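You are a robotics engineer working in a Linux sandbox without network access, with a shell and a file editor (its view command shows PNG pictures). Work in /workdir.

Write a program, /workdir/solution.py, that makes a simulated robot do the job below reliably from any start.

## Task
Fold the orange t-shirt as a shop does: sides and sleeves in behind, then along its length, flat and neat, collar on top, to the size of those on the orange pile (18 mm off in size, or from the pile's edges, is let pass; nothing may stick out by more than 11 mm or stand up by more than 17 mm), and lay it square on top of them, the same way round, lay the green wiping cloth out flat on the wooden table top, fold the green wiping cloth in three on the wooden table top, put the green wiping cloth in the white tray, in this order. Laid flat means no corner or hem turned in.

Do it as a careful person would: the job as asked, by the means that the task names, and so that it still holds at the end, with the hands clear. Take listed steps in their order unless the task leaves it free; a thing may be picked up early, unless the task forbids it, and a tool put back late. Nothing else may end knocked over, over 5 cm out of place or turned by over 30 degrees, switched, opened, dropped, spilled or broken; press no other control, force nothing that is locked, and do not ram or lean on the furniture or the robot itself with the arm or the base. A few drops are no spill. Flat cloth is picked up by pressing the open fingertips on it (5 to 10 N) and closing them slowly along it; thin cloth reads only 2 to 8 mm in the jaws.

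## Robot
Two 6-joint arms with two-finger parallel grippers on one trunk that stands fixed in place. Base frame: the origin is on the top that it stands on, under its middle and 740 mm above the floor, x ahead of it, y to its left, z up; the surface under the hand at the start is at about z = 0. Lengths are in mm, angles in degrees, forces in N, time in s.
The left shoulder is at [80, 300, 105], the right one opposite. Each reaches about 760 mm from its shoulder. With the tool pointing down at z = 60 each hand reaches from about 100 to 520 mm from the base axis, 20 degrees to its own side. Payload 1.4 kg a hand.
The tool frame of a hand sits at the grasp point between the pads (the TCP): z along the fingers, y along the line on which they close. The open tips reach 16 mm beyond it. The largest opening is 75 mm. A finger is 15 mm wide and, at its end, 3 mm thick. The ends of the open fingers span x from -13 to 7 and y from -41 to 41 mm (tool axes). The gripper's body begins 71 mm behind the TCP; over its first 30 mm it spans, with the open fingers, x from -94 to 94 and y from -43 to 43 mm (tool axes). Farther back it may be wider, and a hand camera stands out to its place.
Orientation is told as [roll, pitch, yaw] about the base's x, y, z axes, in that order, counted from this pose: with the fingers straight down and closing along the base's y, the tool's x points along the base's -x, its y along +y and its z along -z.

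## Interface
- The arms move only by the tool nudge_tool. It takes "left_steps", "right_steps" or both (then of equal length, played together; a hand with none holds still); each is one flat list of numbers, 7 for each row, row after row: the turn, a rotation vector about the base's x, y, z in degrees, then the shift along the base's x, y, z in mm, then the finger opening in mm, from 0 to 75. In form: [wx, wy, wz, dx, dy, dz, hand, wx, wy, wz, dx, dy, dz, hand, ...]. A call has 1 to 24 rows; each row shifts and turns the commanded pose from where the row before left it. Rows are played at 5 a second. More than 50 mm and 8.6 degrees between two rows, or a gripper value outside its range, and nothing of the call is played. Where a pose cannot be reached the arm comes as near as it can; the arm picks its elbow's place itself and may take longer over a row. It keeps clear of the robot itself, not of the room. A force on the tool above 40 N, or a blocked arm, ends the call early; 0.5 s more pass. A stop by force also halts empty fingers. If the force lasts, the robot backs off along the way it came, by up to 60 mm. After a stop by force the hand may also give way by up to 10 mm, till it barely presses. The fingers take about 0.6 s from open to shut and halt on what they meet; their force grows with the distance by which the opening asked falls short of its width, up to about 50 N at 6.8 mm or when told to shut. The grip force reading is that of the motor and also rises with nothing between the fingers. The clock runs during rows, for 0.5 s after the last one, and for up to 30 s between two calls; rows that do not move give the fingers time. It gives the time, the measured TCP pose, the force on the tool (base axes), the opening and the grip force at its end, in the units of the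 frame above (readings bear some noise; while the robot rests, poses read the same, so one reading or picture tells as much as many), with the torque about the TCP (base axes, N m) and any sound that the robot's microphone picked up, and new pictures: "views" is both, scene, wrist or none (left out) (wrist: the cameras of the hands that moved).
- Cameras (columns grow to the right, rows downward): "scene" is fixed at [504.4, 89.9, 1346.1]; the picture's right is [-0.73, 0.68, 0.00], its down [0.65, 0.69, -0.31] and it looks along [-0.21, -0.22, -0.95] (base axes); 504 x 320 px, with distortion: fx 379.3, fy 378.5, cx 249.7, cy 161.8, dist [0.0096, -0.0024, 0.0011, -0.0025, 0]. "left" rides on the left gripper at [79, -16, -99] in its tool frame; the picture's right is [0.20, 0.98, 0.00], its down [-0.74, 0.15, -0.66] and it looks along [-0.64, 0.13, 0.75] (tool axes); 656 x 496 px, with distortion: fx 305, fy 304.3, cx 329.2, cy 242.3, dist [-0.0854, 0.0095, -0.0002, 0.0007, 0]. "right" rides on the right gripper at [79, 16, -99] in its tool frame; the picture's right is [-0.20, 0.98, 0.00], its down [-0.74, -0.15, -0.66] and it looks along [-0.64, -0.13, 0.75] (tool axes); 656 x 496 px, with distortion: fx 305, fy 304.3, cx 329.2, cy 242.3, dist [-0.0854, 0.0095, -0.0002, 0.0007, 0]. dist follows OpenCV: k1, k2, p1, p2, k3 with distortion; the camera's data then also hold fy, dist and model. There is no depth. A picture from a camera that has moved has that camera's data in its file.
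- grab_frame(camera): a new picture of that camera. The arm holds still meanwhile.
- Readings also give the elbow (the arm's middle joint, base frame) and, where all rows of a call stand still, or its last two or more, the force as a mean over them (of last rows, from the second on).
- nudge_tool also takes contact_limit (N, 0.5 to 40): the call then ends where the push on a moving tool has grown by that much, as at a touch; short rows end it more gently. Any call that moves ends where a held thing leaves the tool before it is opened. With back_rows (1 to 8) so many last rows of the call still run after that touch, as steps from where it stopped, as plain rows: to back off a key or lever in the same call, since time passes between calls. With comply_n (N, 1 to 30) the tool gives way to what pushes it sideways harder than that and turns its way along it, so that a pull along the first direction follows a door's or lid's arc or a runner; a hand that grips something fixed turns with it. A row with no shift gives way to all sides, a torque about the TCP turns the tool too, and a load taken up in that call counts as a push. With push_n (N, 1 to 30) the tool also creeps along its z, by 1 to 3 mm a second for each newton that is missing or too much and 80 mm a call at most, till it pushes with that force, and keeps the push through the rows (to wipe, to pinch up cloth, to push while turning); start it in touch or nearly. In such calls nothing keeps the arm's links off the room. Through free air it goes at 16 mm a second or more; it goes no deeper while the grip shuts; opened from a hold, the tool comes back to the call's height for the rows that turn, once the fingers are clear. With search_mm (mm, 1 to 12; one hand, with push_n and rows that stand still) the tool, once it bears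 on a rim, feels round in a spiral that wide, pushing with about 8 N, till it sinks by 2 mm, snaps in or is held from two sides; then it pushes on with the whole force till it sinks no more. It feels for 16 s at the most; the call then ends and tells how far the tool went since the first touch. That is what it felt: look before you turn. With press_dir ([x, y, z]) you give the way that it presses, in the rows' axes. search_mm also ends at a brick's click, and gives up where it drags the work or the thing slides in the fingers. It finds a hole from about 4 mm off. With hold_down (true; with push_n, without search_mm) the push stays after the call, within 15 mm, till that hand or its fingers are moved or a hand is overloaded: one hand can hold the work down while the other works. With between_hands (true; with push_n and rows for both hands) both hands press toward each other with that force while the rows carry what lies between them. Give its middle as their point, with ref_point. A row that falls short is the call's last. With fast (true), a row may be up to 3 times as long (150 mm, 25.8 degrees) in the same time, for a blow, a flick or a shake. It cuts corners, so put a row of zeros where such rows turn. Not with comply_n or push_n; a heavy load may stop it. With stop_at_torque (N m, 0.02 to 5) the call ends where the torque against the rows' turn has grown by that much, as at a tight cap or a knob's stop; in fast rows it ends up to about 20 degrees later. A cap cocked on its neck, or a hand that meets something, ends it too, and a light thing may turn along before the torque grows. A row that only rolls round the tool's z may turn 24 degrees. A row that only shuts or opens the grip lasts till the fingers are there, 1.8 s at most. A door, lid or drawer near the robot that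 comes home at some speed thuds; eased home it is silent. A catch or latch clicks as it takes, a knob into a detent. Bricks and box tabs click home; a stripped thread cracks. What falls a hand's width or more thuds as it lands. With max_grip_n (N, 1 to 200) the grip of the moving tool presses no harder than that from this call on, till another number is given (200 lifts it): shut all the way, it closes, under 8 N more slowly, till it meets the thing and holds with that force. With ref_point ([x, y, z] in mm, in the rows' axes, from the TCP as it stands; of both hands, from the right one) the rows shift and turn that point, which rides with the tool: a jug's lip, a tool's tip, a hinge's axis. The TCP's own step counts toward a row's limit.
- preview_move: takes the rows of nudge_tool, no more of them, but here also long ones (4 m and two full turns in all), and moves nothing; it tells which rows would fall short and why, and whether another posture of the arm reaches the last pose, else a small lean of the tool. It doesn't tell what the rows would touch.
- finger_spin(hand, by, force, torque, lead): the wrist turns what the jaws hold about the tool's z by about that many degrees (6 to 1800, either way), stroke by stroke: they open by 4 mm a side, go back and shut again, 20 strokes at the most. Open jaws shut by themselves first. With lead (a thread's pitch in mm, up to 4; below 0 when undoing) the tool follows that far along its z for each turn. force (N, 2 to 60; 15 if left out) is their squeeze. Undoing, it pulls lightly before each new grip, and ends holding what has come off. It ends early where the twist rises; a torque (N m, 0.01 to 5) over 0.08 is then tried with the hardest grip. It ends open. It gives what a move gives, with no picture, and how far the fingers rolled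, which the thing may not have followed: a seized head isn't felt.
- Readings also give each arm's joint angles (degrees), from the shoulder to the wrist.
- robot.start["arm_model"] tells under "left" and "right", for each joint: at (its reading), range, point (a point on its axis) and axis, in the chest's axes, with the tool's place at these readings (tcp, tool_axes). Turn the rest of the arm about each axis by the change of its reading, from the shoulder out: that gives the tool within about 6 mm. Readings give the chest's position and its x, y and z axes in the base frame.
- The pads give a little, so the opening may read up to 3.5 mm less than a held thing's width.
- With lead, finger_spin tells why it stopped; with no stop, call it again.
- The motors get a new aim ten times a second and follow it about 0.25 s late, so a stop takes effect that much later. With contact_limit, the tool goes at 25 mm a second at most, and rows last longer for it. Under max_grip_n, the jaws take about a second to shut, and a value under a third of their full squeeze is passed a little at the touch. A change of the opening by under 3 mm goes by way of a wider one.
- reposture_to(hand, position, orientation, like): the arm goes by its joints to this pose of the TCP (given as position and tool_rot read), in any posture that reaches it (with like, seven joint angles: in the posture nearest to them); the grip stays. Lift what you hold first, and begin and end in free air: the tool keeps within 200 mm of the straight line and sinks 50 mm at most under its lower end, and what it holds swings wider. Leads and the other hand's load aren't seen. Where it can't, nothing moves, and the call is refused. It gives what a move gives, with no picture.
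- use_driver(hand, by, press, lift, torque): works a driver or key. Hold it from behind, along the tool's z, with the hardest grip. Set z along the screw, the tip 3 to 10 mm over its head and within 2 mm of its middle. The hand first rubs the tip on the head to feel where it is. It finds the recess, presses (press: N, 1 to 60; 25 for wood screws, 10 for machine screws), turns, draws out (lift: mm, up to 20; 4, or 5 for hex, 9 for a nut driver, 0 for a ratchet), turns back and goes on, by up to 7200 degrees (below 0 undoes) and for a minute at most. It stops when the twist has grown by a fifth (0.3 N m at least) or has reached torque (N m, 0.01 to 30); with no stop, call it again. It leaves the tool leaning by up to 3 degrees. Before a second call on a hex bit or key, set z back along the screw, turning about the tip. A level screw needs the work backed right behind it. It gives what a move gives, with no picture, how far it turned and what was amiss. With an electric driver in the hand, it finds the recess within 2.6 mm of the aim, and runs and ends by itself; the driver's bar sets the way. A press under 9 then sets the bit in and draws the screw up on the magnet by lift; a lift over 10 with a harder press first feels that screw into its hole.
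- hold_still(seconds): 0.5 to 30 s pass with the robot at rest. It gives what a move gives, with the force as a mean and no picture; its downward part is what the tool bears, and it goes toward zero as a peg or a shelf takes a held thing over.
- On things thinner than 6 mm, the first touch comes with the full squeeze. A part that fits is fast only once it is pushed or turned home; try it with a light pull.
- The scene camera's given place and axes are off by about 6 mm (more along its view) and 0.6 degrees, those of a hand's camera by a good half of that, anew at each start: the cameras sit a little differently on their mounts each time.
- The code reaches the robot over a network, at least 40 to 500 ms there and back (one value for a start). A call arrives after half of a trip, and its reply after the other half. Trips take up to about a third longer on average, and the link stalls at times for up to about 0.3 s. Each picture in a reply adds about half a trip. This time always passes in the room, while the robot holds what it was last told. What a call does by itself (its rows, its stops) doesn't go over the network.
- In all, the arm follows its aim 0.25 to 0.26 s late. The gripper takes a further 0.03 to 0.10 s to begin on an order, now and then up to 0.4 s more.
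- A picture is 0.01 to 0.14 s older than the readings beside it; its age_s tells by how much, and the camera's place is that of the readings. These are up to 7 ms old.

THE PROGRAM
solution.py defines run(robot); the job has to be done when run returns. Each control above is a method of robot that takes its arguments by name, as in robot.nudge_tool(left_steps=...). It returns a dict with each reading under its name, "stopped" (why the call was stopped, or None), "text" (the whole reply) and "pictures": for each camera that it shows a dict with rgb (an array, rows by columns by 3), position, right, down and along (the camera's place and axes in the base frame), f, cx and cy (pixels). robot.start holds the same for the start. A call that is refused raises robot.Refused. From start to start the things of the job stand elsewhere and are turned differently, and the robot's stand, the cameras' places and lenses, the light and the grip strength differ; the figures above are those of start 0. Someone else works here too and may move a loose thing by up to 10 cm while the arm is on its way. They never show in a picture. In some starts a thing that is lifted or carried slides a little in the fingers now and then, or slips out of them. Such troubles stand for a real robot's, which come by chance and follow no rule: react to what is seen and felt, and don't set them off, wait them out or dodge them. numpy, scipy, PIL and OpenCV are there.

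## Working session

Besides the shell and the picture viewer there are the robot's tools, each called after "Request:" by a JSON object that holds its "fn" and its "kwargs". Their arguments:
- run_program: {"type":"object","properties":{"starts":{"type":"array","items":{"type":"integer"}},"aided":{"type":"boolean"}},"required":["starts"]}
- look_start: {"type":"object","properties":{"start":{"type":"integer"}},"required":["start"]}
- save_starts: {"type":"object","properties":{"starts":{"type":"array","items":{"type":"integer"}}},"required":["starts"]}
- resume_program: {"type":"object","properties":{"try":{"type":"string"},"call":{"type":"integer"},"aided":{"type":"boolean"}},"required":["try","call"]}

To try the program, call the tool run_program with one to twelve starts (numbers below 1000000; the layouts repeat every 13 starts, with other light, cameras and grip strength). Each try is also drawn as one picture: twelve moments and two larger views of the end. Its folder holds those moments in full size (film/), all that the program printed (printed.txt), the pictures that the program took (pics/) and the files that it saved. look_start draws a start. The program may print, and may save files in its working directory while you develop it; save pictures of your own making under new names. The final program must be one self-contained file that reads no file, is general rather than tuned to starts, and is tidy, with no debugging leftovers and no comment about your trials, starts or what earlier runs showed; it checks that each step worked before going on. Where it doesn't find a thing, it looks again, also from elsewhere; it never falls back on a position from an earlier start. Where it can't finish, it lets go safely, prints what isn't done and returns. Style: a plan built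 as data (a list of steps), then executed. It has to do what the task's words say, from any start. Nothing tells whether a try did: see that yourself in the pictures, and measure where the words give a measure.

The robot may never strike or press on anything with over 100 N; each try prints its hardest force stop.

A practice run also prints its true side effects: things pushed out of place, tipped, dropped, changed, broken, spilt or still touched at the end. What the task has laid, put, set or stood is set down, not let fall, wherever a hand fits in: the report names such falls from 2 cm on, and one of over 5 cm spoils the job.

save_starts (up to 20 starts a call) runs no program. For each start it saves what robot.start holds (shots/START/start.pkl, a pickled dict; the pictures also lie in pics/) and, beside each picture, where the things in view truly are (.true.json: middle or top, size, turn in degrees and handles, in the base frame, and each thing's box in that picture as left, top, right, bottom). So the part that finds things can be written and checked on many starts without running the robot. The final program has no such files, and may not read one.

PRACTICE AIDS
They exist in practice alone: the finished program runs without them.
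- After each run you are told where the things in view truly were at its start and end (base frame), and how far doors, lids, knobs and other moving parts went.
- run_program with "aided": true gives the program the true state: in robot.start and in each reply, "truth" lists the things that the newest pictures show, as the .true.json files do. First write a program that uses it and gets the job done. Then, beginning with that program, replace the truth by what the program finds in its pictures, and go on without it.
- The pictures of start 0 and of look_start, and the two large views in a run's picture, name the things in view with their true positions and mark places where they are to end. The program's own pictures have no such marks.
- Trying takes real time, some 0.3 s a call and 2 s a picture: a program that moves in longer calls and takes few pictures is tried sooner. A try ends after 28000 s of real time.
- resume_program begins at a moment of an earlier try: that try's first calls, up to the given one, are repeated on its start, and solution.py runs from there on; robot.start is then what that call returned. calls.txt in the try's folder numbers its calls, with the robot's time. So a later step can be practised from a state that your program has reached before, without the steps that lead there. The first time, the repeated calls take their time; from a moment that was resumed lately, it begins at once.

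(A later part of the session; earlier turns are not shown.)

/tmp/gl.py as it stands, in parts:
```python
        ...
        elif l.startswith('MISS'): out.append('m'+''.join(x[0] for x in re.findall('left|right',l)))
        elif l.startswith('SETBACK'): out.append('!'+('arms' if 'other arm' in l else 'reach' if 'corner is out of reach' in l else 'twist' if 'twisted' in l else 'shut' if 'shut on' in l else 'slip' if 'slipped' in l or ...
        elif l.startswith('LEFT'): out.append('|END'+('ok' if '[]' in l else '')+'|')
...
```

Request:
{"fn": "run_program", "kwargs": {"starts": [0,1,2,3,4,5,6,7,8,9,10,11], "aided": true}}

```text
start 0: the program ran to its end; ended at 575 s after 368 calls; force stops 2, the hardest at 40 N; side effects: camp tee on the floor; wiper is still touched; picture: runs/024_start0/film.png
truly, at the start (base frame, mm): orange t-shirt middle [423.0, -229.0, 2.0], its own corners (two of the hem, then the upper outer ends) [[686.0, -51.0, 2.0], [679.0, -416.0, 3.0], [291.0, -501.0, 3.0], [301.0, 48.0, 3.0]], the middle of its top edge [199.0, -225.0, 2.0], 100% lying open; green wiping cloth middle [230.0, -614.0, 20.0], its own corners [[243.0, -724.0, 3.0], [199.0, -675.0, 1.0], [108.0, -598.0, 4.0], [307.0, -653.0, 1.0]], 28% lying open; wooden table top top [340.0, -159.0, 0.0], turned 90.0 degrees; wiper tray top [265.0, 266.0, 4.0], turned 76.0 degrees; white tray middle [265.0, 266.0, 13.0], turned 76.0 degrees; folded orange t-shirt middle [554.0, 129.0, 31.0], turned 83.0 degrees; folded orange t-shirt middle [557.0, 143.0, 10.0], turned 80.0 degrees
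truly, at the end (base frame, mm): orange t-shirt middle [821.0, -243.0, -723.0], its own corners (two of the hem, then the upper outer ends) [[1021.0, -270.0, -738.0], [753.0, -394.0, -738.0], [839.0, -312.0, -739.0], [886.0, -241.0, -739.0]], the middle of its top edge [685.0, -227.0, -733.0], 34% lying open; green wiping cloth middle [500.0, -216.0, 12.0], its own corners [[617.0, -87.0, 44.0], [635.0, -313.0, 50.0], [328.0, -360.0, 2.0], [328.0, -112.0, 19.0]], 84% lying open; wooden table top top [340.0, -159.0, 0.0], turned 90.0 degrees; wiper tray top [265.0, 266.0, 4.0], turned 76.0 degrees; folded orange t-shirt middle [554.0, 129.0, 31.0], turned 83.0 degrees; folded orange t-shirt middle [557.0, 143.0, 10.0], turned 80.0 degrees

start 1: the program ran to its end; ended at 586 s after 372 calls; force stops 2, the hardest at 40 N; side effects: camp tee on the floor; wiper is still touched; picture: runs/024_start1/film.png
truly, at the start (base frame, mm): orange t-shirt middle [441.0, -249.0, 2.0], its own corners (two of the hem, then the upper outer ends) [[701.0, -67.0, 2.0], [701.0, -431.0, 3.0], [314.0, -524.0, 3.0], [314.0, 26.0, 3.0]], the middle of its top edge [217.0, -249.0, 2.0], 100% lying open; green wiping cloth middle [142.0, -624.0, 16.0], its own corners [[146.0, -738.0, 1.0], [97.0, -679.0, 1.0], [15.0, -573.0, 1.0], [222.0, -669.0, 1.0]], 29% lying open; wooden table top top [340.0, -159.0, 0.0], turned 90.0 degrees; wiper tray top [258.0, 216.0, 4.0], turned -89.0 degrees; white tray middle [258.0, 216.0, 13.0], turned -89.0 degrees; folded orange t-shirt middle [523.0, 164.0, 31.0], turned 100.0 degrees; folded orange t-shirt middle [520.0, 165.0, 10.0], turned 97.0 degrees
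truly, at the end (base frame, mm): orange t-shirt middle [835.0, -264.0, -720.0], its own corners (two of the hem, then the upper outer ends) [[984.0, -150.0, -738.0], [883.0, -372.0, -739.0], [917.0, -353.0, -739.0], [789.0, -138.0, -739.0]], the middle of its top edge [686.0, -299.0, -737.0], 34% lying open; green wiping cloth middle [464.0, -249.0, 2.0], its own corners [[251.0, -159.0, 7.0], [301.0, -406.0, 1.0], [675.0, -341.0, 1.0], [612.0, -107.0, 19.0]], 99% lying open; wooden table top top [340.0, -159.0, 0.0], turned 90.0 degrees; wiper tray top [258.0, 216.0, 4.0], turned -89.0 degrees; white tray middle [258.0, 216.0, 13.0], turned -89.0 degrees; folded orange t-shirt middle [523.0, 164.0, 31.0], turned 100.0 degrees; folded orange t-shirt middle [520.0, 165.0, 10.0], turned 97.0 degrees

start 2: the program ran to its end; ended at 606 s after 411 calls; force stops 0; side effects: camp tee on the floor; picture: runs/024_start2/film.png
truly, at the start (base frame, mm): orange t-shirt middle [441.0, -249.0, 2.0], its own corners (two of the hem, then the upper outer ends) [[701.0, -67.0, 2.0], [701.0, -431.0, 3.0], [314.0, -524.0, 3.0], [314.0, 26.0, 3.0]], the middle of its top edge [217.0, -249.0, 2.0], 100% lying open; green wiping cloth middle [171.0, -631.0, 16.0], its own corners [[224.0, -726.0, 1.0], [159.0, -712.0, 1.0], [66.0, -648.0, 1.0], [236.0, -661.0, 3.0]], 27% lying open; wooden table top top [340.0, -159.0, 0.0], turned 90.0 degrees; wiper tray top [258.0, 222.0, 4.0], turned 109.0 degrees; white tray middle [258.0, 222.0, 13.0], turned 109.0 degrees; folded orange t-shirt middle [573.0, 213.0, 31.0], turned 93.0 degrees; folded orange t-shirt middle [573.0, 219.0, 10.0], turned 91.0 degrees
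truly, at the end (base frame, mm): green wiping cloth middle [551.0, -209.0, 5.0], its own corners [[492.0, -103.0, 3.0], [447.0, -42.0, 2.0], [467.0, -407.0, 1.0], [710.0, -366.0, 15.0]], 76% lying open; wooden table top top [340.0, -159.0, 0.0], turned 90.0 degrees; wiper tray top [258.0, 222.0, 4.0], turned 109.0 degrees; folded orange t-shirt middle [573.0, 213.0, 31.0], turned 93.0 degrees; white tray middle [258.0, 222.0, 13.0], turned 109.0 degrees
Setback in the step 'lay the green cloth out flat': stopped in row 9 (left hand): the arm was blocked; the commanded pose is now the measured one
Setback in the step 'lay the green cloth out flat': the green cloth's free corner is out of reach
Setback in the step 'lay the green cloth out flat': the green cloth's free corner is out of reach
Setback in the step 'lay the green cloth out flat': the green cloth's free corner is out of reach
Setback in the step 'lay the green cloth out flat': the green cloth's free corner is out of reach
Setback in the step 'lay the green cloth out flat': the green cloth's free corner is out of reach
Setback in the step 'lay the green cloth out flat': the green cloth's free corner is out of reach
Setback in the step 'lay the green cloth out flat': the green cloth's free corner is out of reach
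Setback in the step 'lay the green cloth out flat': the green cloth's free corner is out of reach
Setback in the step 'lay the green cloth out flat': the green cloth's free corner is out of reach
Setback in the step 'lay the green cloth out flat': the green cloth's free corner is out of reach
Setback in the step 'lay the green cloth out flat': the green cloth's free corner is out of reach

start 3: the program ran to its end; ended at 547 s after 339 calls; force stops 1, the hardest at 40 N; side effects: camp tee on the floor; wiper is still touched; picture: runs/024_start3/film.png
truly, at the start (base frame, mm): orange t-shirt middle [391.0, -249.0, 2.0], its own corners (two of the hem, then the upper outer ends) [[651.0, -67.0, 2.0], [651.0, -431.0, 3.0], [264.0, -524.0, 3.0], [264.0, 26.0, 3.0]], the middle of its top edge [167.0, -249.0, 2.0], 100% lying open; green wiping cloth middle [98.0, -620.0, 20.0], its own corners [[127.0, -715.0, 5.0], [67.0, -678.0, 1.0], [-25.0, -602.0, 4.0], [180.0, -660.0, 1.0]], 23% lying open; wooden table top top [290.0, -159.0, 0.0], turned 90.0 degrees; wiper tray top [240.0, 226.0, 4.0], turned 90.0 degrees; white tray middle [240.0, 226.0, 13.0], turned 90.0 degrees; folded orange t-shirt middle [515.0, 91.0, 31.0], turned 91.0 degrees; folded orange t-shirt middle [518.0, 99.0, 10.0], turned 89.0 degrees
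truly, at the end (base frame, mm): orange t-shirt middle [850.0, -241.0, -722.0], its own corners (two of the hem, then the upper outer ends) [[890.0, -262.0, -738.0], [970.0, -334.0, -738.0], [892.0, -382.0, -739.0], [824.0, -126.0, -739.0]], the middle of its top edge [684.0, -271.0, -729.0], 31% lying open; green wiping cloth middle [327.0, -377.0, 133.0], its own corners [[229.0, -214.0, 11.0], [281.0, -206.0, 219.0], [378.0, -552.0, 241.0], [391.0, -553.0, 23.0]], 17% lying open; wooden table top top [290.0, -159.0, 0.0], turned 90.0 degrees; wiper tray top [240.0, 226.0, 4.0], turned 90.0 degrees; folded orange t-shirt middle [515.0, 91.0, 31.0], turned 91.0 degrees
Setback in the step 'lay the green cloth out flat': the fingers shut on nothing
Setback in the step 'lay the green cloth out flat': the green cloth is twisted
Setback in the step 'lay the green cloth out flat': the green cloth's free corner is out of reach
Setback in the step 'lay the green cloth out flat': the green cloth's free corner is out of reach
Setback in the step 'lay the green cloth out flat': the fingers shut on nothing
Setback in the step 'lay the green cloth out flat': the green cloth's free corner is out of reach

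start 4: the program ran to its end; ended at 586 s after 363 calls; force stops 1, the hardest at 40 N; side effects: camp tee on the floor; wiper is still touched; picture: runs/024_start4/film.png
truly, at the start (base frame, mm): orange t-shirt middle [441.0, -249.0, 2.0], its own corners (two of the hem, then the upper outer ends) [[701.0, -67.0, 2.0], [701.0, -431.0, 3.0], [314.0, -524.0, 3.0], [314.0, 26.0, 3.0]], the middle of its top edge [217.0, -249.0, 2.0], 100% lying open; green wiping cloth middle [200.0, -637.0, 19.0], its own corners [[201.0, -751.0, 8.0], [160.0, -697.0, 1.0], [101.0, -624.0, 1.0], [304.0, -678.0, 1.0]], 27% lying open; wooden table top top [340.0, -159.0, 0.0], turned 90.0 degrees; wiper tray top [267.0, 240.0, 4.0], turned -77.0 degrees; white tray middle [267.0, 240.0, 13.0], turned -77.0 degrees; folded orange t-shirt middle [566.0, 133.0, 31.0], turned 94.0 degrees; folded orange t-shirt middle [566.0, 139.0, 10.0], turned 91.0 degrees
truly, at the end (base frame, mm): green wiping cloth middle [340.0, -271.0, 207.0], its own corners [[327.0, -149.0, 349.0], [343.0, -387.0, 383.0], [356.0, -401.0, 19.0], [307.0, -166.0, 16.0]], 8% lying open; wooden table top top [340.0, -159.0, 0.0], turned 90.0 degrees; wiper tray top [267.0, 240.0, 4.0], turned -77.0 degrees
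Setback in the step 'lay the green cloth out flat': right hand out of reach, approached as far as the arm can: row 4 (row 4: joint 4 at its end (1 is at the shoulder); short by 8.0 mm and 2.0 degrees)

start 5: the program ran to its end; ended at 560 s after 347 calls; force stops 0; side effects: camp tee on the floor; picture: runs/024_start5/film.png
truly, at the start (base frame, mm): orange t-shirt middle [441.0, -249.0, 2.0], its own corners (two of the hem, then the upper outer ends) [[701.0, -67.0, 2.0], [701.0, -431.0, 3.0], [314.0, -524.0, 3.0], [314.0, 26.0, 3.0]], the middle of its top edge [217.0, -249.0, 2.0], 100% lying open; green wiping cloth middle [137.0, -631.0, 19.0], its own corners [[176.0, -738.0, 6.0], [123.0, -707.0, 1.0], [35.0, -634.0, 1.0], [247.0, -623.0, 1.0]], 27% lying open; wooden table top top [340.0, -159.0, 0.0], turned 90.0 degrees; wiper tray top [290.0, 226.0, 4.0], turned 90.0 degrees; white tray middle [290.0, 226.0, 13.0], turned 90.0 degrees; folded orange t-shirt middle [556.0, 151.0, 31.0], turned 104.0 degrees; folded orange t-shirt middle [554.0, 153.0, 10.0], turned 101.0 degrees
truly, at the end (base frame, mm): green wiping cloth middle [510.0, -270.0, 4.0], its own corners [[488.0, -67.0, 4.0], [373.0, -138.0, 17.0], [472.0, -490.0, 1.0], [654.0, -381.0, 19.0]], 76% lying open; wooden table top top [340.0, -159.0, 0.0], turned 90.0 degrees; wiper tray top [290.0, 226.0, 4.0], turned 90.0 degrees; folded orange t-shirt middle [556.0, 151.0, 31.0], turned 104.0 degrees; folded orange t-shirt middle [554.0, 153.0, 10.0], turned 101.0 degrees; white tray middle [290.0, 226.0, 13.0], turned 90.0 degrees
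Setback in the step 'lay the green cloth out flat': the green cloth is twisted
Setback in the step 'lay the green cloth out flat': the green cloth is twisted
Setback in the step 'lay the green cloth out flat': the green cloth is twisted
Setback in the step 'lay the green cloth out flat': the green cloth's free corner is out of reach

start 6: the program ran to its end; ended at 623 s after 368 calls; force stops 1, the hardest at 40 N; side effects: camp tee on the floor; wiper is still touched; picture: runs/024_start6/film.png
truly, at the start (base frame, mm): orange t-shirt middle [441.0, -249.0, 2.0], its own corners (two of the hem, then the upper outer ends) [[701.0, -67.0, 2.0], [701.0, -431.0, 3.0], [314.0, -524.0, 3.0], [314.0, 26.0, 3.0]], the middle of its top edge [217.0, -249.0, 2.0], 100% lying open; green wiping cloth middle [216.0, -639.0, 17.0], its own corners [[221.0, -756.0, 8.0], [186.0, -708.0, 1.0], [104.0, -635.0, 1.0], [313.0, -668.0, 2.0]], 30% lying open; wooden table top top [340.0, -159.0, 0.0], turned 90.0 degrees; wiper tray top [251.0, 267.0, 4.0], turned -92.0 degrees; white tray middle [251.0, 267.0, 13.0], turned -92.0 degrees; folded orange t-shirt middle [524.0, 190.0, 31.0], turned 86.0 degrees; folded orange t-shirt middle [526.0, 201.0, 10.0], turned 84.0 degrees
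truly, at the end (base frame, mm): green wiping cloth middle [493.0, -283.0, 3.0], its own corners [[496.0, -73.0, 11.0], [336.0, -178.0, 1.0], [466.0, -504.0, 2.0], [642.0, -405.0, 3.0]], 86% lying open; wooden table top top [340.0, -159.0, 0.0], turned 90.0 degrees; wiper tray top [251.0, 267.0, 4.0], turned -92.0 degrees; folded orange t-shirt middle [524.0, 190.0, 31.0], turned 86.0 degrees; folded orange t-shirt middle [526.0, 201.0, 10.0], turned 84.0 degrees; white tray middle [251.0, 267.0, 13.0], turned -92.0 degrees
Setback in the step 'lay the green cloth out flat': the green cloth's free corner is out of reach

start 7: the program ran to its end; ended at 689 s after 437 calls; force stops 0; side effects: camp tee on the floor; wiper is still touched; picture: runs/024_start7/film.png
truly, at the start (base frame, mm): orange t-shirt middle [441.0, -249.0, 2.0], its own corners (two of the hem, then the upper outer ends) [[701.0, -67.0, 2.0], [701.0, -431.0, 3.0], [314.0, -524.0, 3.0], [314.0, 26.0, 3.0]], the middle of its top edge [217.0, -249.0, 2.0], 100% lying open; green wiping cloth middle [178.0, -642.0, 19.0], its own corners [[216.0, -750.0, 1.0], [147.0, -708.0, 1.0], [57.0, -626.0, 1.0], [262.0, -684.0, 1.0]], 28% lying open; wooden table top top [340.0, -159.0, 0.0], turned 90.0 degrees; wiper tray top [290.0, 226.0, 4.0], turned 90.0 degrees; white tray middle [290.0, 226.0, 13.0], turned 90.0 degrees; folded orange t-shirt middle [574.0, 187.0, 31.0], turned 94.0 degrees; folded orange t-shirt middle [573.0, 193.0, 10.0], turned 91.0 degrees
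truly, at the end (base frame, mm): green wiping cloth middle [543.0, -222.0, 4.0], its own corners [[433.0, -212.0, 4.0], [363.0, -316.0, 11.0], [641.0, -333.0, 17.0], [642.0, -94.0, 1.0]], 70% lying open; wooden table top top [340.0, -159.0, 0.0], turned 90.0 degrees; wiper tray top [290.0, 226.0, 4.0], turned 90.0 degrees; folded orange t-shirt middle [574.0, 187.0, 31.0], turned 94.0 degrees; folded orange t-shirt middle [573.0, 193.0, 10.0], turned 91.0 degrees; white tray middle [290.0, 226.0, 13.0], turned 90.0 degrees
cloth out flat': right hand out of reach, approached as far as the arm can: row 14 (row 14: the arm would meet the other arm; short by 47.0 mm and 5.0 degrees)
Setback in the step 'lay the green cloth out flat': right hand out of reach, approached as far as the arm can: row 14 (row 14: the arm would meet the other arm; short by 29.0 mm and 3.0 degrees)
Setback in the step 'lay the green cloth out flat': right hand out of reach, approached as far as the arm can: row 14 (row 14: the arm would meet the other arm; short by 33.0 mm and 3.0 degrees)
Setback in the step 'lay the green cloth out flat': right hand out of reach, approached as far as the arm can: row 14 (row 14: the arm would meet the other arm; short by 44.0 mm and 5.0 degrees)
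Setback in the step 'lay the green cloth out flat': right hand out of reach, approached as far as the arm can: row 14 (row 14: the arm would meet the other arm; short by 31.0 mm and 3.0 degrees)
Setback in the step 'lay the green cloth out flat': right hand out of reach, approached as far as the arm can: row 14 (row 14: the arm would meet the other arm; short by 34.0 mm and 4.0 degrees)
Setback in the step 'lay the green cloth out flat': right hand out of reach, approached as far as the arm can: row 14 (row 14: the arm would meet the other arm; short by 41.0 mm and 4.0 degrees)
Setback in the step 'lay the green cloth out flat': right hand out of reach, approached as far as the arm can: row 14 (row 14: the arm would meet the other arm; short by 46.0 mm and 5.0 degrees)
Setback in the step 'lay the green cloth out flat': right hand out of reach, approached as far as the arm can: row 14 (row 14: the arm would meet the other arm; short by 29.0 mm and 3.0 degrees)
Setback in the step 'lay the green cloth out flat': right hand out of reach, approached as far as the arm can: row 14 (row 14: the arm would meet the other arm; short by 33.0 mm and 3.0 degrees)
Setback in the step 'lay the green cloth out flat': right hand out of reach, approached as far as the arm can: row 14 (row 14: the arm would meet the other arm; short by 34.0 mm and 4.0 degrees)
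Setback in the step 'lay the green cloth out flat': right hand out of reach, approached as far as the arm can: row 14 (row 14: the arm would meet the other arm; short by 44.0 mm and 5.0 degrees)
Setback in the step 'lay the green cloth out flat': right hand out of reach, approached as far as the arm can: row 14 (row 14: the arm would meet the other arm; short by 33.0 mm and 3.0 degrees)

start 8: the program ran to its end; ended at 644 s after 394 calls; force stops 2, the hardest at 40 N; side effects: camp tee on the floor; wiper is still touched; picture: runs/024_start8/film.png
truly, at the start (base frame, mm): orange t-shirt middle [401.0, -233.0, 2.0], its own corners (two of the hem, then the upper outer ends) [[662.0, -52.0, 2.0], [659.0, -417.0, 3.0], [272.0, -506.0, 3.0], [276.0, 42.0, 3.0]], the middle of its top edge [177.0, -231.0, 2.0], 100% lying open; green wiping cloth middle [136.0, -647.0, 18.0], its own corners [[155.0, -756.0, 9.0], [110.0, -717.0, 1.0], [3.0, -608.0, 6.0], [206.0, -686.0, 6.0]], 27% lying open; wooden table top top [290.0, -159.0, 0.0], turned 90.0 degrees; wiper tray top [240.0, 226.0, 4.0], turned 90.0 degrees; folded orange t-shirt middle [500.0, 212.0, 31.0], turned 91.0 degrees; folded orange t-shirt middle [502.0, 220.0, 10.0], turned 89.0 degrees; white tray middle [240.0, 226.0, 13.0], turned 90.0 degrees
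truly, at the end (base frame, mm): orange t-shirt middle [877.0, -214.0, -723.0], its own corners (two of the hem, then the upper outer ends) [[939.0, -183.0, -738.0], [935.0, -309.0, -737.0], [927.0, -362.0, -739.0], [731.0, -142.0, -739.0]], the middle of its top edge [738.0, -266.0, -738.0], 33% lying open; green wiping cloth middle [340.0, -240.0, 196.0], its own corners [[296.0, -120.0, 28.0], [346.0, -357.0, 11.0], [335.0, -332.0, 386.0], [328.0, -145.0, 352.0]], 14% lying open; wooden table top top [290.0, -159.0, 0.0], turned 90.0 degrees; wiper tray top [240.0, 226.0, 4.0], turned 90.0 degrees
Setback in the step 'lay the green cloth out flat': the green cloth's free corner is out of reach
Setback in the step 'lay the green cloth out flat': the green cloth's free corner is out of reach
Setback in the step 'lay the green cloth out flat': the green cloth's free corner is out of reach
Setback in the step 'lay the green cloth out flat': the green cloth's free corner is out of reach
Setback in the step 'lay the green cloth out flat': the green cloth's free corner is out of reach
Setback in the step 'lay the green cloth out flat': the green cloth's free corner is out of reach
Setback in the step 'lay the green cloth out flat': the green cloth's free corner is out of reach
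Setback in the step 'lay the green cloth out flat': the green cloth's free corner is out of reach
Setback in the step 'lay the green cloth out flat': the green cloth's free corner is out of reach
Setback in the step 'lay the green cloth out flat': the green cloth is twisted
Setback in the step 'lay the green cloth out flat': the green cloth's free corner is out of reach

start 9: the program ran to its end; ended at 596 s after 353 calls; force stops 0; side effects: camp tee on the floor; wiper is still touched; picture: runs/024_start9/film.png
truly, at the start (base frame, mm): orange t-shirt middle [391.0, -249.0, 2.0], its own corners (two of the hem, then the upper outer ends) [[651.0, -67.0, 2.0], [651.0, -431.0, 3.0], [264.0, -524.0, 3.0], [264.0, 26.0, 3.0]], the middle of its top edge [167.0, -249.0, 2.0], 100% lying open; green wiping cloth middle [108.0, -633.0, 19.0], its own corners [[140.0, -733.0, 1.0], [83.0, -700.0, 1.0], [9.0, -638.0, 3.0], [177.0, -663.0, 3.0]], 27% lying open; wooden table top top [290.0, -159.0, 0.0], turned 90.0 degrees; wiper tray top [240.0, 226.0, 4.0], turned 90.0 degrees; folded orange t-shirt middle [502.0, 145.0, 31.0], turned 99.0 degrees; white tray middle [240.0, 226.0, 13.0], turned 90.0 degrees; folded orange t-shirt middle [499.0, 147.0, 10.0], turned 97.0 degrees
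truly, at the end (base frame, mm): green wiping cloth middle [565.0, -277.0, 8.0], its own corners [[499.0, -78.0, 29.0], [434.0, -260.0, 1.0], [678.0, -477.0, 8.0], [566.0, -340.0, 2.0]], 46% lying open; wooden table top top [290.0, -159.0, 0.0], turned 90.0 degrees; folded orange t-shirt middle [502.0, 145.0, 31.0], turned 99.0 degrees; folded orange t-shirt middle [499.0, 147.0, 10.0], turned 97.0 degrees; white tray middle [240.0, 226.0, 13.0], turned 90.0 degrees
Setback in the step 'lay the green cloth out flat': the green cloth's free corner is out of reach

start 10: the program ran to its end; ended at 622 s after 389 calls; force stops 0; side effects: camp tee on the floor; wiper is still touched; picture: runs/024_start10/film.png
truly, at the start (base frame, mm): orange t-shirt middle [441.0, -249.0, 2.0], its own corners (two of the hem, then the upper outer ends) [[701.0, -67.0, 2.0], [701.0, -431.0, 3.0], [314.0, -524.0, 3.0], [314.0, 26.0, 3.0]], the middle of its top edge [217.0, -249.0, 2.0], 100% lying open; green wiping cloth middle [175.0, -628.0, 16.0], its own corners [[197.0, -733.0, 1.0], [140.0, -693.0, 1.0], [45.0, -611.0, 1.0], [254.0, -658.0, 1.0]], 30% lying open; wooden table top top [340.0, -159.0, 0.0], turned 90.0 degrees; wiper tray top [290.0, 226.0, 4.0], turned 90.0 degrees; white tray middle [290.0, 226.0, 13.0], turned 90.0 degrees; folded orange t-shirt middle [552.0, 226.0, 31.0], turned 97.0 degrees; folded orange t-shirt middle [550.0, 230.0, 10.0], turned 94.0 degrees
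truly, at the end (base frame, mm): green wiping cloth middle [500.0, -276.0, 4.0], its own corners [[654.0, -419.0, 19.0], [491.0, -485.0, 1.0], [341.0, -134.0, 1.0], [503.0, -79.0, 27.0]], 81% lying open; wooden table top top [340.0, -159.0, 0.0], turned 90.0 degrees; wiper tray top [290.0, 226.0, 4.0], turned 90.0 degrees; folded orange t-shirt middle [552.0, 226.0, 31.0], turned 97.0 degrees; white tray middle [290.0, 226.0, 13.0], turned 90.0 degrees
Setback in the step 'lay the green cloth out flat': the green cloth's free corner is out of reach
Setback in the step 'lay the green cloth out flat': the green cloth's free corner is out of reach
Setback in the step 'lay the green cloth out flat': the green cloth's free corner is out of reach
Setback in the step 'lay the green cloth out flat': the fingers shut on nothing
Setback in the step 'lay the green cloth out flat': the green cloth's free corner is out of reach
Setback in the step 'lay the green cloth out flat': the green cloth's free corner is out of reach
Setback in the step 'lay the green cloth out flat': the green cloth's free corner is out of reach
Setback in the step 'lay the green cloth out flat': the green cloth's free corner is out of reach

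start 11: the program ran to its end; ended at 613 s after 360 calls; force stops 1, the hardest at 40 N; side effects: camp tee on the floor; picture: runs/024_start11/film.png
truly, at the start (base frame, mm): orange t-shirt middle [441.0, -249.0, 2.0], its own corners (two of the hem, then the upper outer ends) [[701.0, -67.0, 2.0], [701.0, -431.0, 3.0], [314.0, -524.0, 3.0], [314.0, 26.0, 3.0]], the middle of its top edge [217.0, -249.0, 2.0], 100% lying open; green wiping cloth middle [232.0, -627.0, 16.0], its own corners [[232.0, -738.0, 1.0], [195.0, -689.0, 1.0], [113.0, -564.0, 1.0], [323.0, -657.0, 4.0]], 30% lying open; wooden table top top [340.0, -159.0, 0.0], turned 90.0 degrees; wiper tray top [290.0, 226.0, 4.0], turned 90.0 degrees; white tray middle [290.0, 226.0, 13.0], turned 90.0 degrees; folded orange t-shirt middle [548.0, 145.0, 31.0], turned 94.0 degrees; folded orange t-shirt middle [547.0, 151.0, 10.0], turned 92.0 degrees
truly, at the end (base frame, mm): orange t-shirt middle [777.0, -310.0, -715.0], its own corners (two of the hem, then the upper outer ends) [[827.0, -182.0, -738.0], [854.0, -452.0, -736.0], [813.0, -451.0, -739.0], [814.0, -209.0, -739.0]], the middle of its top edge [672.0, -253.0, -738.0], 29% lying open; green wiping cloth middle [317.0, -186.0, 22.0], its own corners [[250.0, -194.0, 7.0], [359.0, -194.0, 6.0], [267.0, -221.0, 6.0], [299.0, -135.0, 5.0]], 15% lying open; wooden table top top [340.0, -159.0, 0.0], turned 90.0 degrees; wiper tray top [290.0, 226.0, 4.0], turned 90.0 degrees; white tray middle [290.0, 226.0, 13.0], turned 90.0 degrees; folded orange t-shirt middle [548.0, 145.0, 31.0], turned 94.0 degrees; folded orange t-shirt middle [547.0, 151.0, 10.0], turned 92.0 degrees
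Setback in the step 'lay the green cloth out flat': right hand out of reach, approached as far as the arm can: row 5 (row 5: the arm would meet the other arm; short by 11.0 mm and 2.0 degrees)
```

```bash
cd /workdir; sed -i "s/'arms' if 'other arm' in l else/'arms' if 'other arm' in l else 'reach' if 'corner is out of reach' in l else 'twist' if 'twisted' in l else 'shut' if 'shut on' in l else/" /tmp/gl.py; python3 /tmp/gl.py 024 0 1 2 3 4 5 6 7 8 9 10 11 | cut -c1-900
```

```text
0 [.28] L10 t131 t395 + w370 <.53> +k w205 [.98] L73 + w162 [.88] L93 + w183 [.87] L110 + w184 [.9] L130 + w174 [.91] L146 + w179 [.91] L162 + w200 [.99] L178 + w181 [.9] L194 + w197 [.91] L210 + w191 [.91] L226 t380 t349 t413 + w373 <.6> +k w306 <.88> +k w201 [.78] L307 + w187 [.89] L323 + w201 [.85] L339 + w180 [.92] L355 +

1 [.29] L10 t407 + w395 <.58> +k w227 [.89] L52 - w198 [.99] FOLD72 [.33] TOW93 [.33] TRAY97 |ENDok| [.16] L138 t352 t323 t330 + w334 <.5> mr +k w193 [.51] L216 t371 t380 + w385 <.59> +k w228 [.87] L271 + w183 [.98] L286 - w202 [.97] L302 + w199 [.89] L318 - w193 [.95] L334 + w197 [.93] L350 - w218 [.99] L367

2 [.27] L10 t402 + w379 <.59> + w197 [.99] L53 - !stopped in row 9 w170 [.23] L71 t132 t340 t377 + w371 <.68> !reach [.69] L136 mr + w293 <.84> !reach [.85] L166 + w315 <.93> !reach [.98] L189 mr + w302 <.85> !reach [.87] L219 + w300 <.93> !reach [.98] L241 + w289 <.85> !reach [.86] L263 + w295 <.84> !reach [.9] L286 + w299 <.76> !reach [.84] L309 + w296 <.86> !reach [.87] L331 + w307 <.86> !reach [.87] L354 t373 t327 t342 + w336 <.73> !reach

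3 [.23] L10 t326 t376 + w365 <.39> mr mr mr mr !shut [.43] L84 t381 t411 t371 t347 + w350 <.53> +k w378 <.34> !twist [.38] L174 t383 t358 t408 + w381 <.58> +k w334 <.78> !reach [.78] L245 + w313 <.83> !reach [.87] L265 ml ml ml ml !shut [.83] L299 ml + w303 <.83> !reach [.85] L327 +

4 [.27] L10 t338 t457 ml ml ml + w387 <.62> + w222 [1] L85 - w202 [.99] FOLD100 [.37] L121 t344 t430 ml ml + w375 <.52> + w224 [.96] L190 - w222 [.99] FOLD206 [.35] L227 t234 t396 + w381 <.57> + !right hand out o w197 [.3] L292 t405 + w378 <.55> + w156 [.7] L334 + w211 [1] L351 -

5 [.27] L10 t366 t399 + w385 <.44> +k w341 <.95> +k w229 [.97] L80 ml - w204 [.99] FOLD103 [.34] L123 t238 t411 + w376 <.35> !twist [.36] L172 t421 + w387 <.47> +k w352 <.44> +k w378 <.34> !twist [.36] L238 t398 + w378 <.46> +k w335 <.37> !twist [.39] L287 t381 t405 + w376 <.56> +k w344 <.74> !reach [.76] L345

6 [.3] L10 t343 t414 ml + w398 <.56> mr +k w204 [.27] L91 t402 + w374 <.6> +k w335 <.93> +k w219 [.85] L151 + w218 [.91] L168 + w210 [.93] L184 - w198 [.99] L200 + w206 [.92] L216 - w202 [.97] FOLD231 [.35] TOW250 [.35] TRAY254 |ENDok| [.21] L291 t313 t385 + w383 <.61> +k w321 <.85> !reach [.88] L350 + w334 <.86>

7 [.28] L10 t351 t355 t338 + w361 <.61> mr +k w211 [.85] L85 mlr - w211 [1] FOLD109 [.36] TOW129 [.36] TRAY133 [.37] L175 !arms [.37] L180 !arms [.37] L185 !arms [.37] L190 !arms [.37] L195 !arms [.37] L200 !arms [.37] L205 !arms [.37] L210 !arms [.37] L215 !arms [.37] L220 !arms [.37] L225 !arms [.37] L230 !arms [.37] L235 !arms [.37] L240 !arms [.37] L245 !arms [.37] L250 !arms [.37] L255 !arms [.37] L260 !arms |END| [.18] L273 t306 t367 ml + w375 <.44> +k w187 [.47] L336 t347 t348 t383 + w374 <.6> +k w326 <.85> +k w226 [.73] L418 mr mr

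8 [.27] L10 t400 + w383 <.67> !reach [.68] L42 + w263 [.89] L58 + w305 <.9> !reach [.98] L80 + w319 <.91> !reach [.98] L102 + w315 <.94> !reach [.98] L124 + w332 <.91> !reach [.97] L151 + w317 <.91> !reach [.98] L173 + w317 <.84> !reach [.85] L195 + w314 <.9> !reach [.97] L217 + w314 <.87> !reach [.88] L239 t390 ml + w378 <.34> !twist [.36] L279 mr t214 t311 t406 + w381 <.59> + w325 <.85> !reach [.86] L367 + w312 <.99> +

9 [.27] L10 t409 + w378 <.53> +k w212 [.72] L52 + w193 [.92] L68 - w177 [1] FOLD83 [.37] TOW103 [.37] TRAY107 ml |ENDok| [.18] L150 t346 t350 t374 + w371 <.42> !reach [.44] L208 t391 ml + w374 <.44> +k w182 [.5] L259 + w163 [.89] L276 + w199 [.91] L292 - w175 [.79] L307 + w177 [.74] L323 t390 + w378 <.46>

10 [.3] L10 t351 t435 ml + w397 <.58> + w319 <.88> !reach [.9] L74 mr + w340 <.93> !reach [.97] L106 + w342 <.87> !reach [.87] L128 + w353 <.93> + w225 [.66] L162 t365 t443 ml ml ml ml !shut [.48] L218 ml + w378 <.6> + w305 <.85> !reach [.91] L264 + w348 <.78> !reach [.78] L287 + w338 <.75> !reach [.75] L309 t375 mr t419 + w390 <.53> + w327 <.79> !reach [.78] L373 + w339

11 [.3] L10 t403 ml + w379 <.56> +k !arms w211 [.26] L60 t289 t412 + w396 <.45> +k w225 [.47] L114 t364 mr t399 + w381 <.52> mr +k w297 <.8> +k w207 [.58] L198 + w113 [.76] L213 + w193 [.9] L229 - w220 [.97] L245 + w225 [.92] L262 + w219 [.99] L278 - w212 [.98] FOLD293 [.35] TOW314 [.35] TRAY318 |ENDok| [.15] L360
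```

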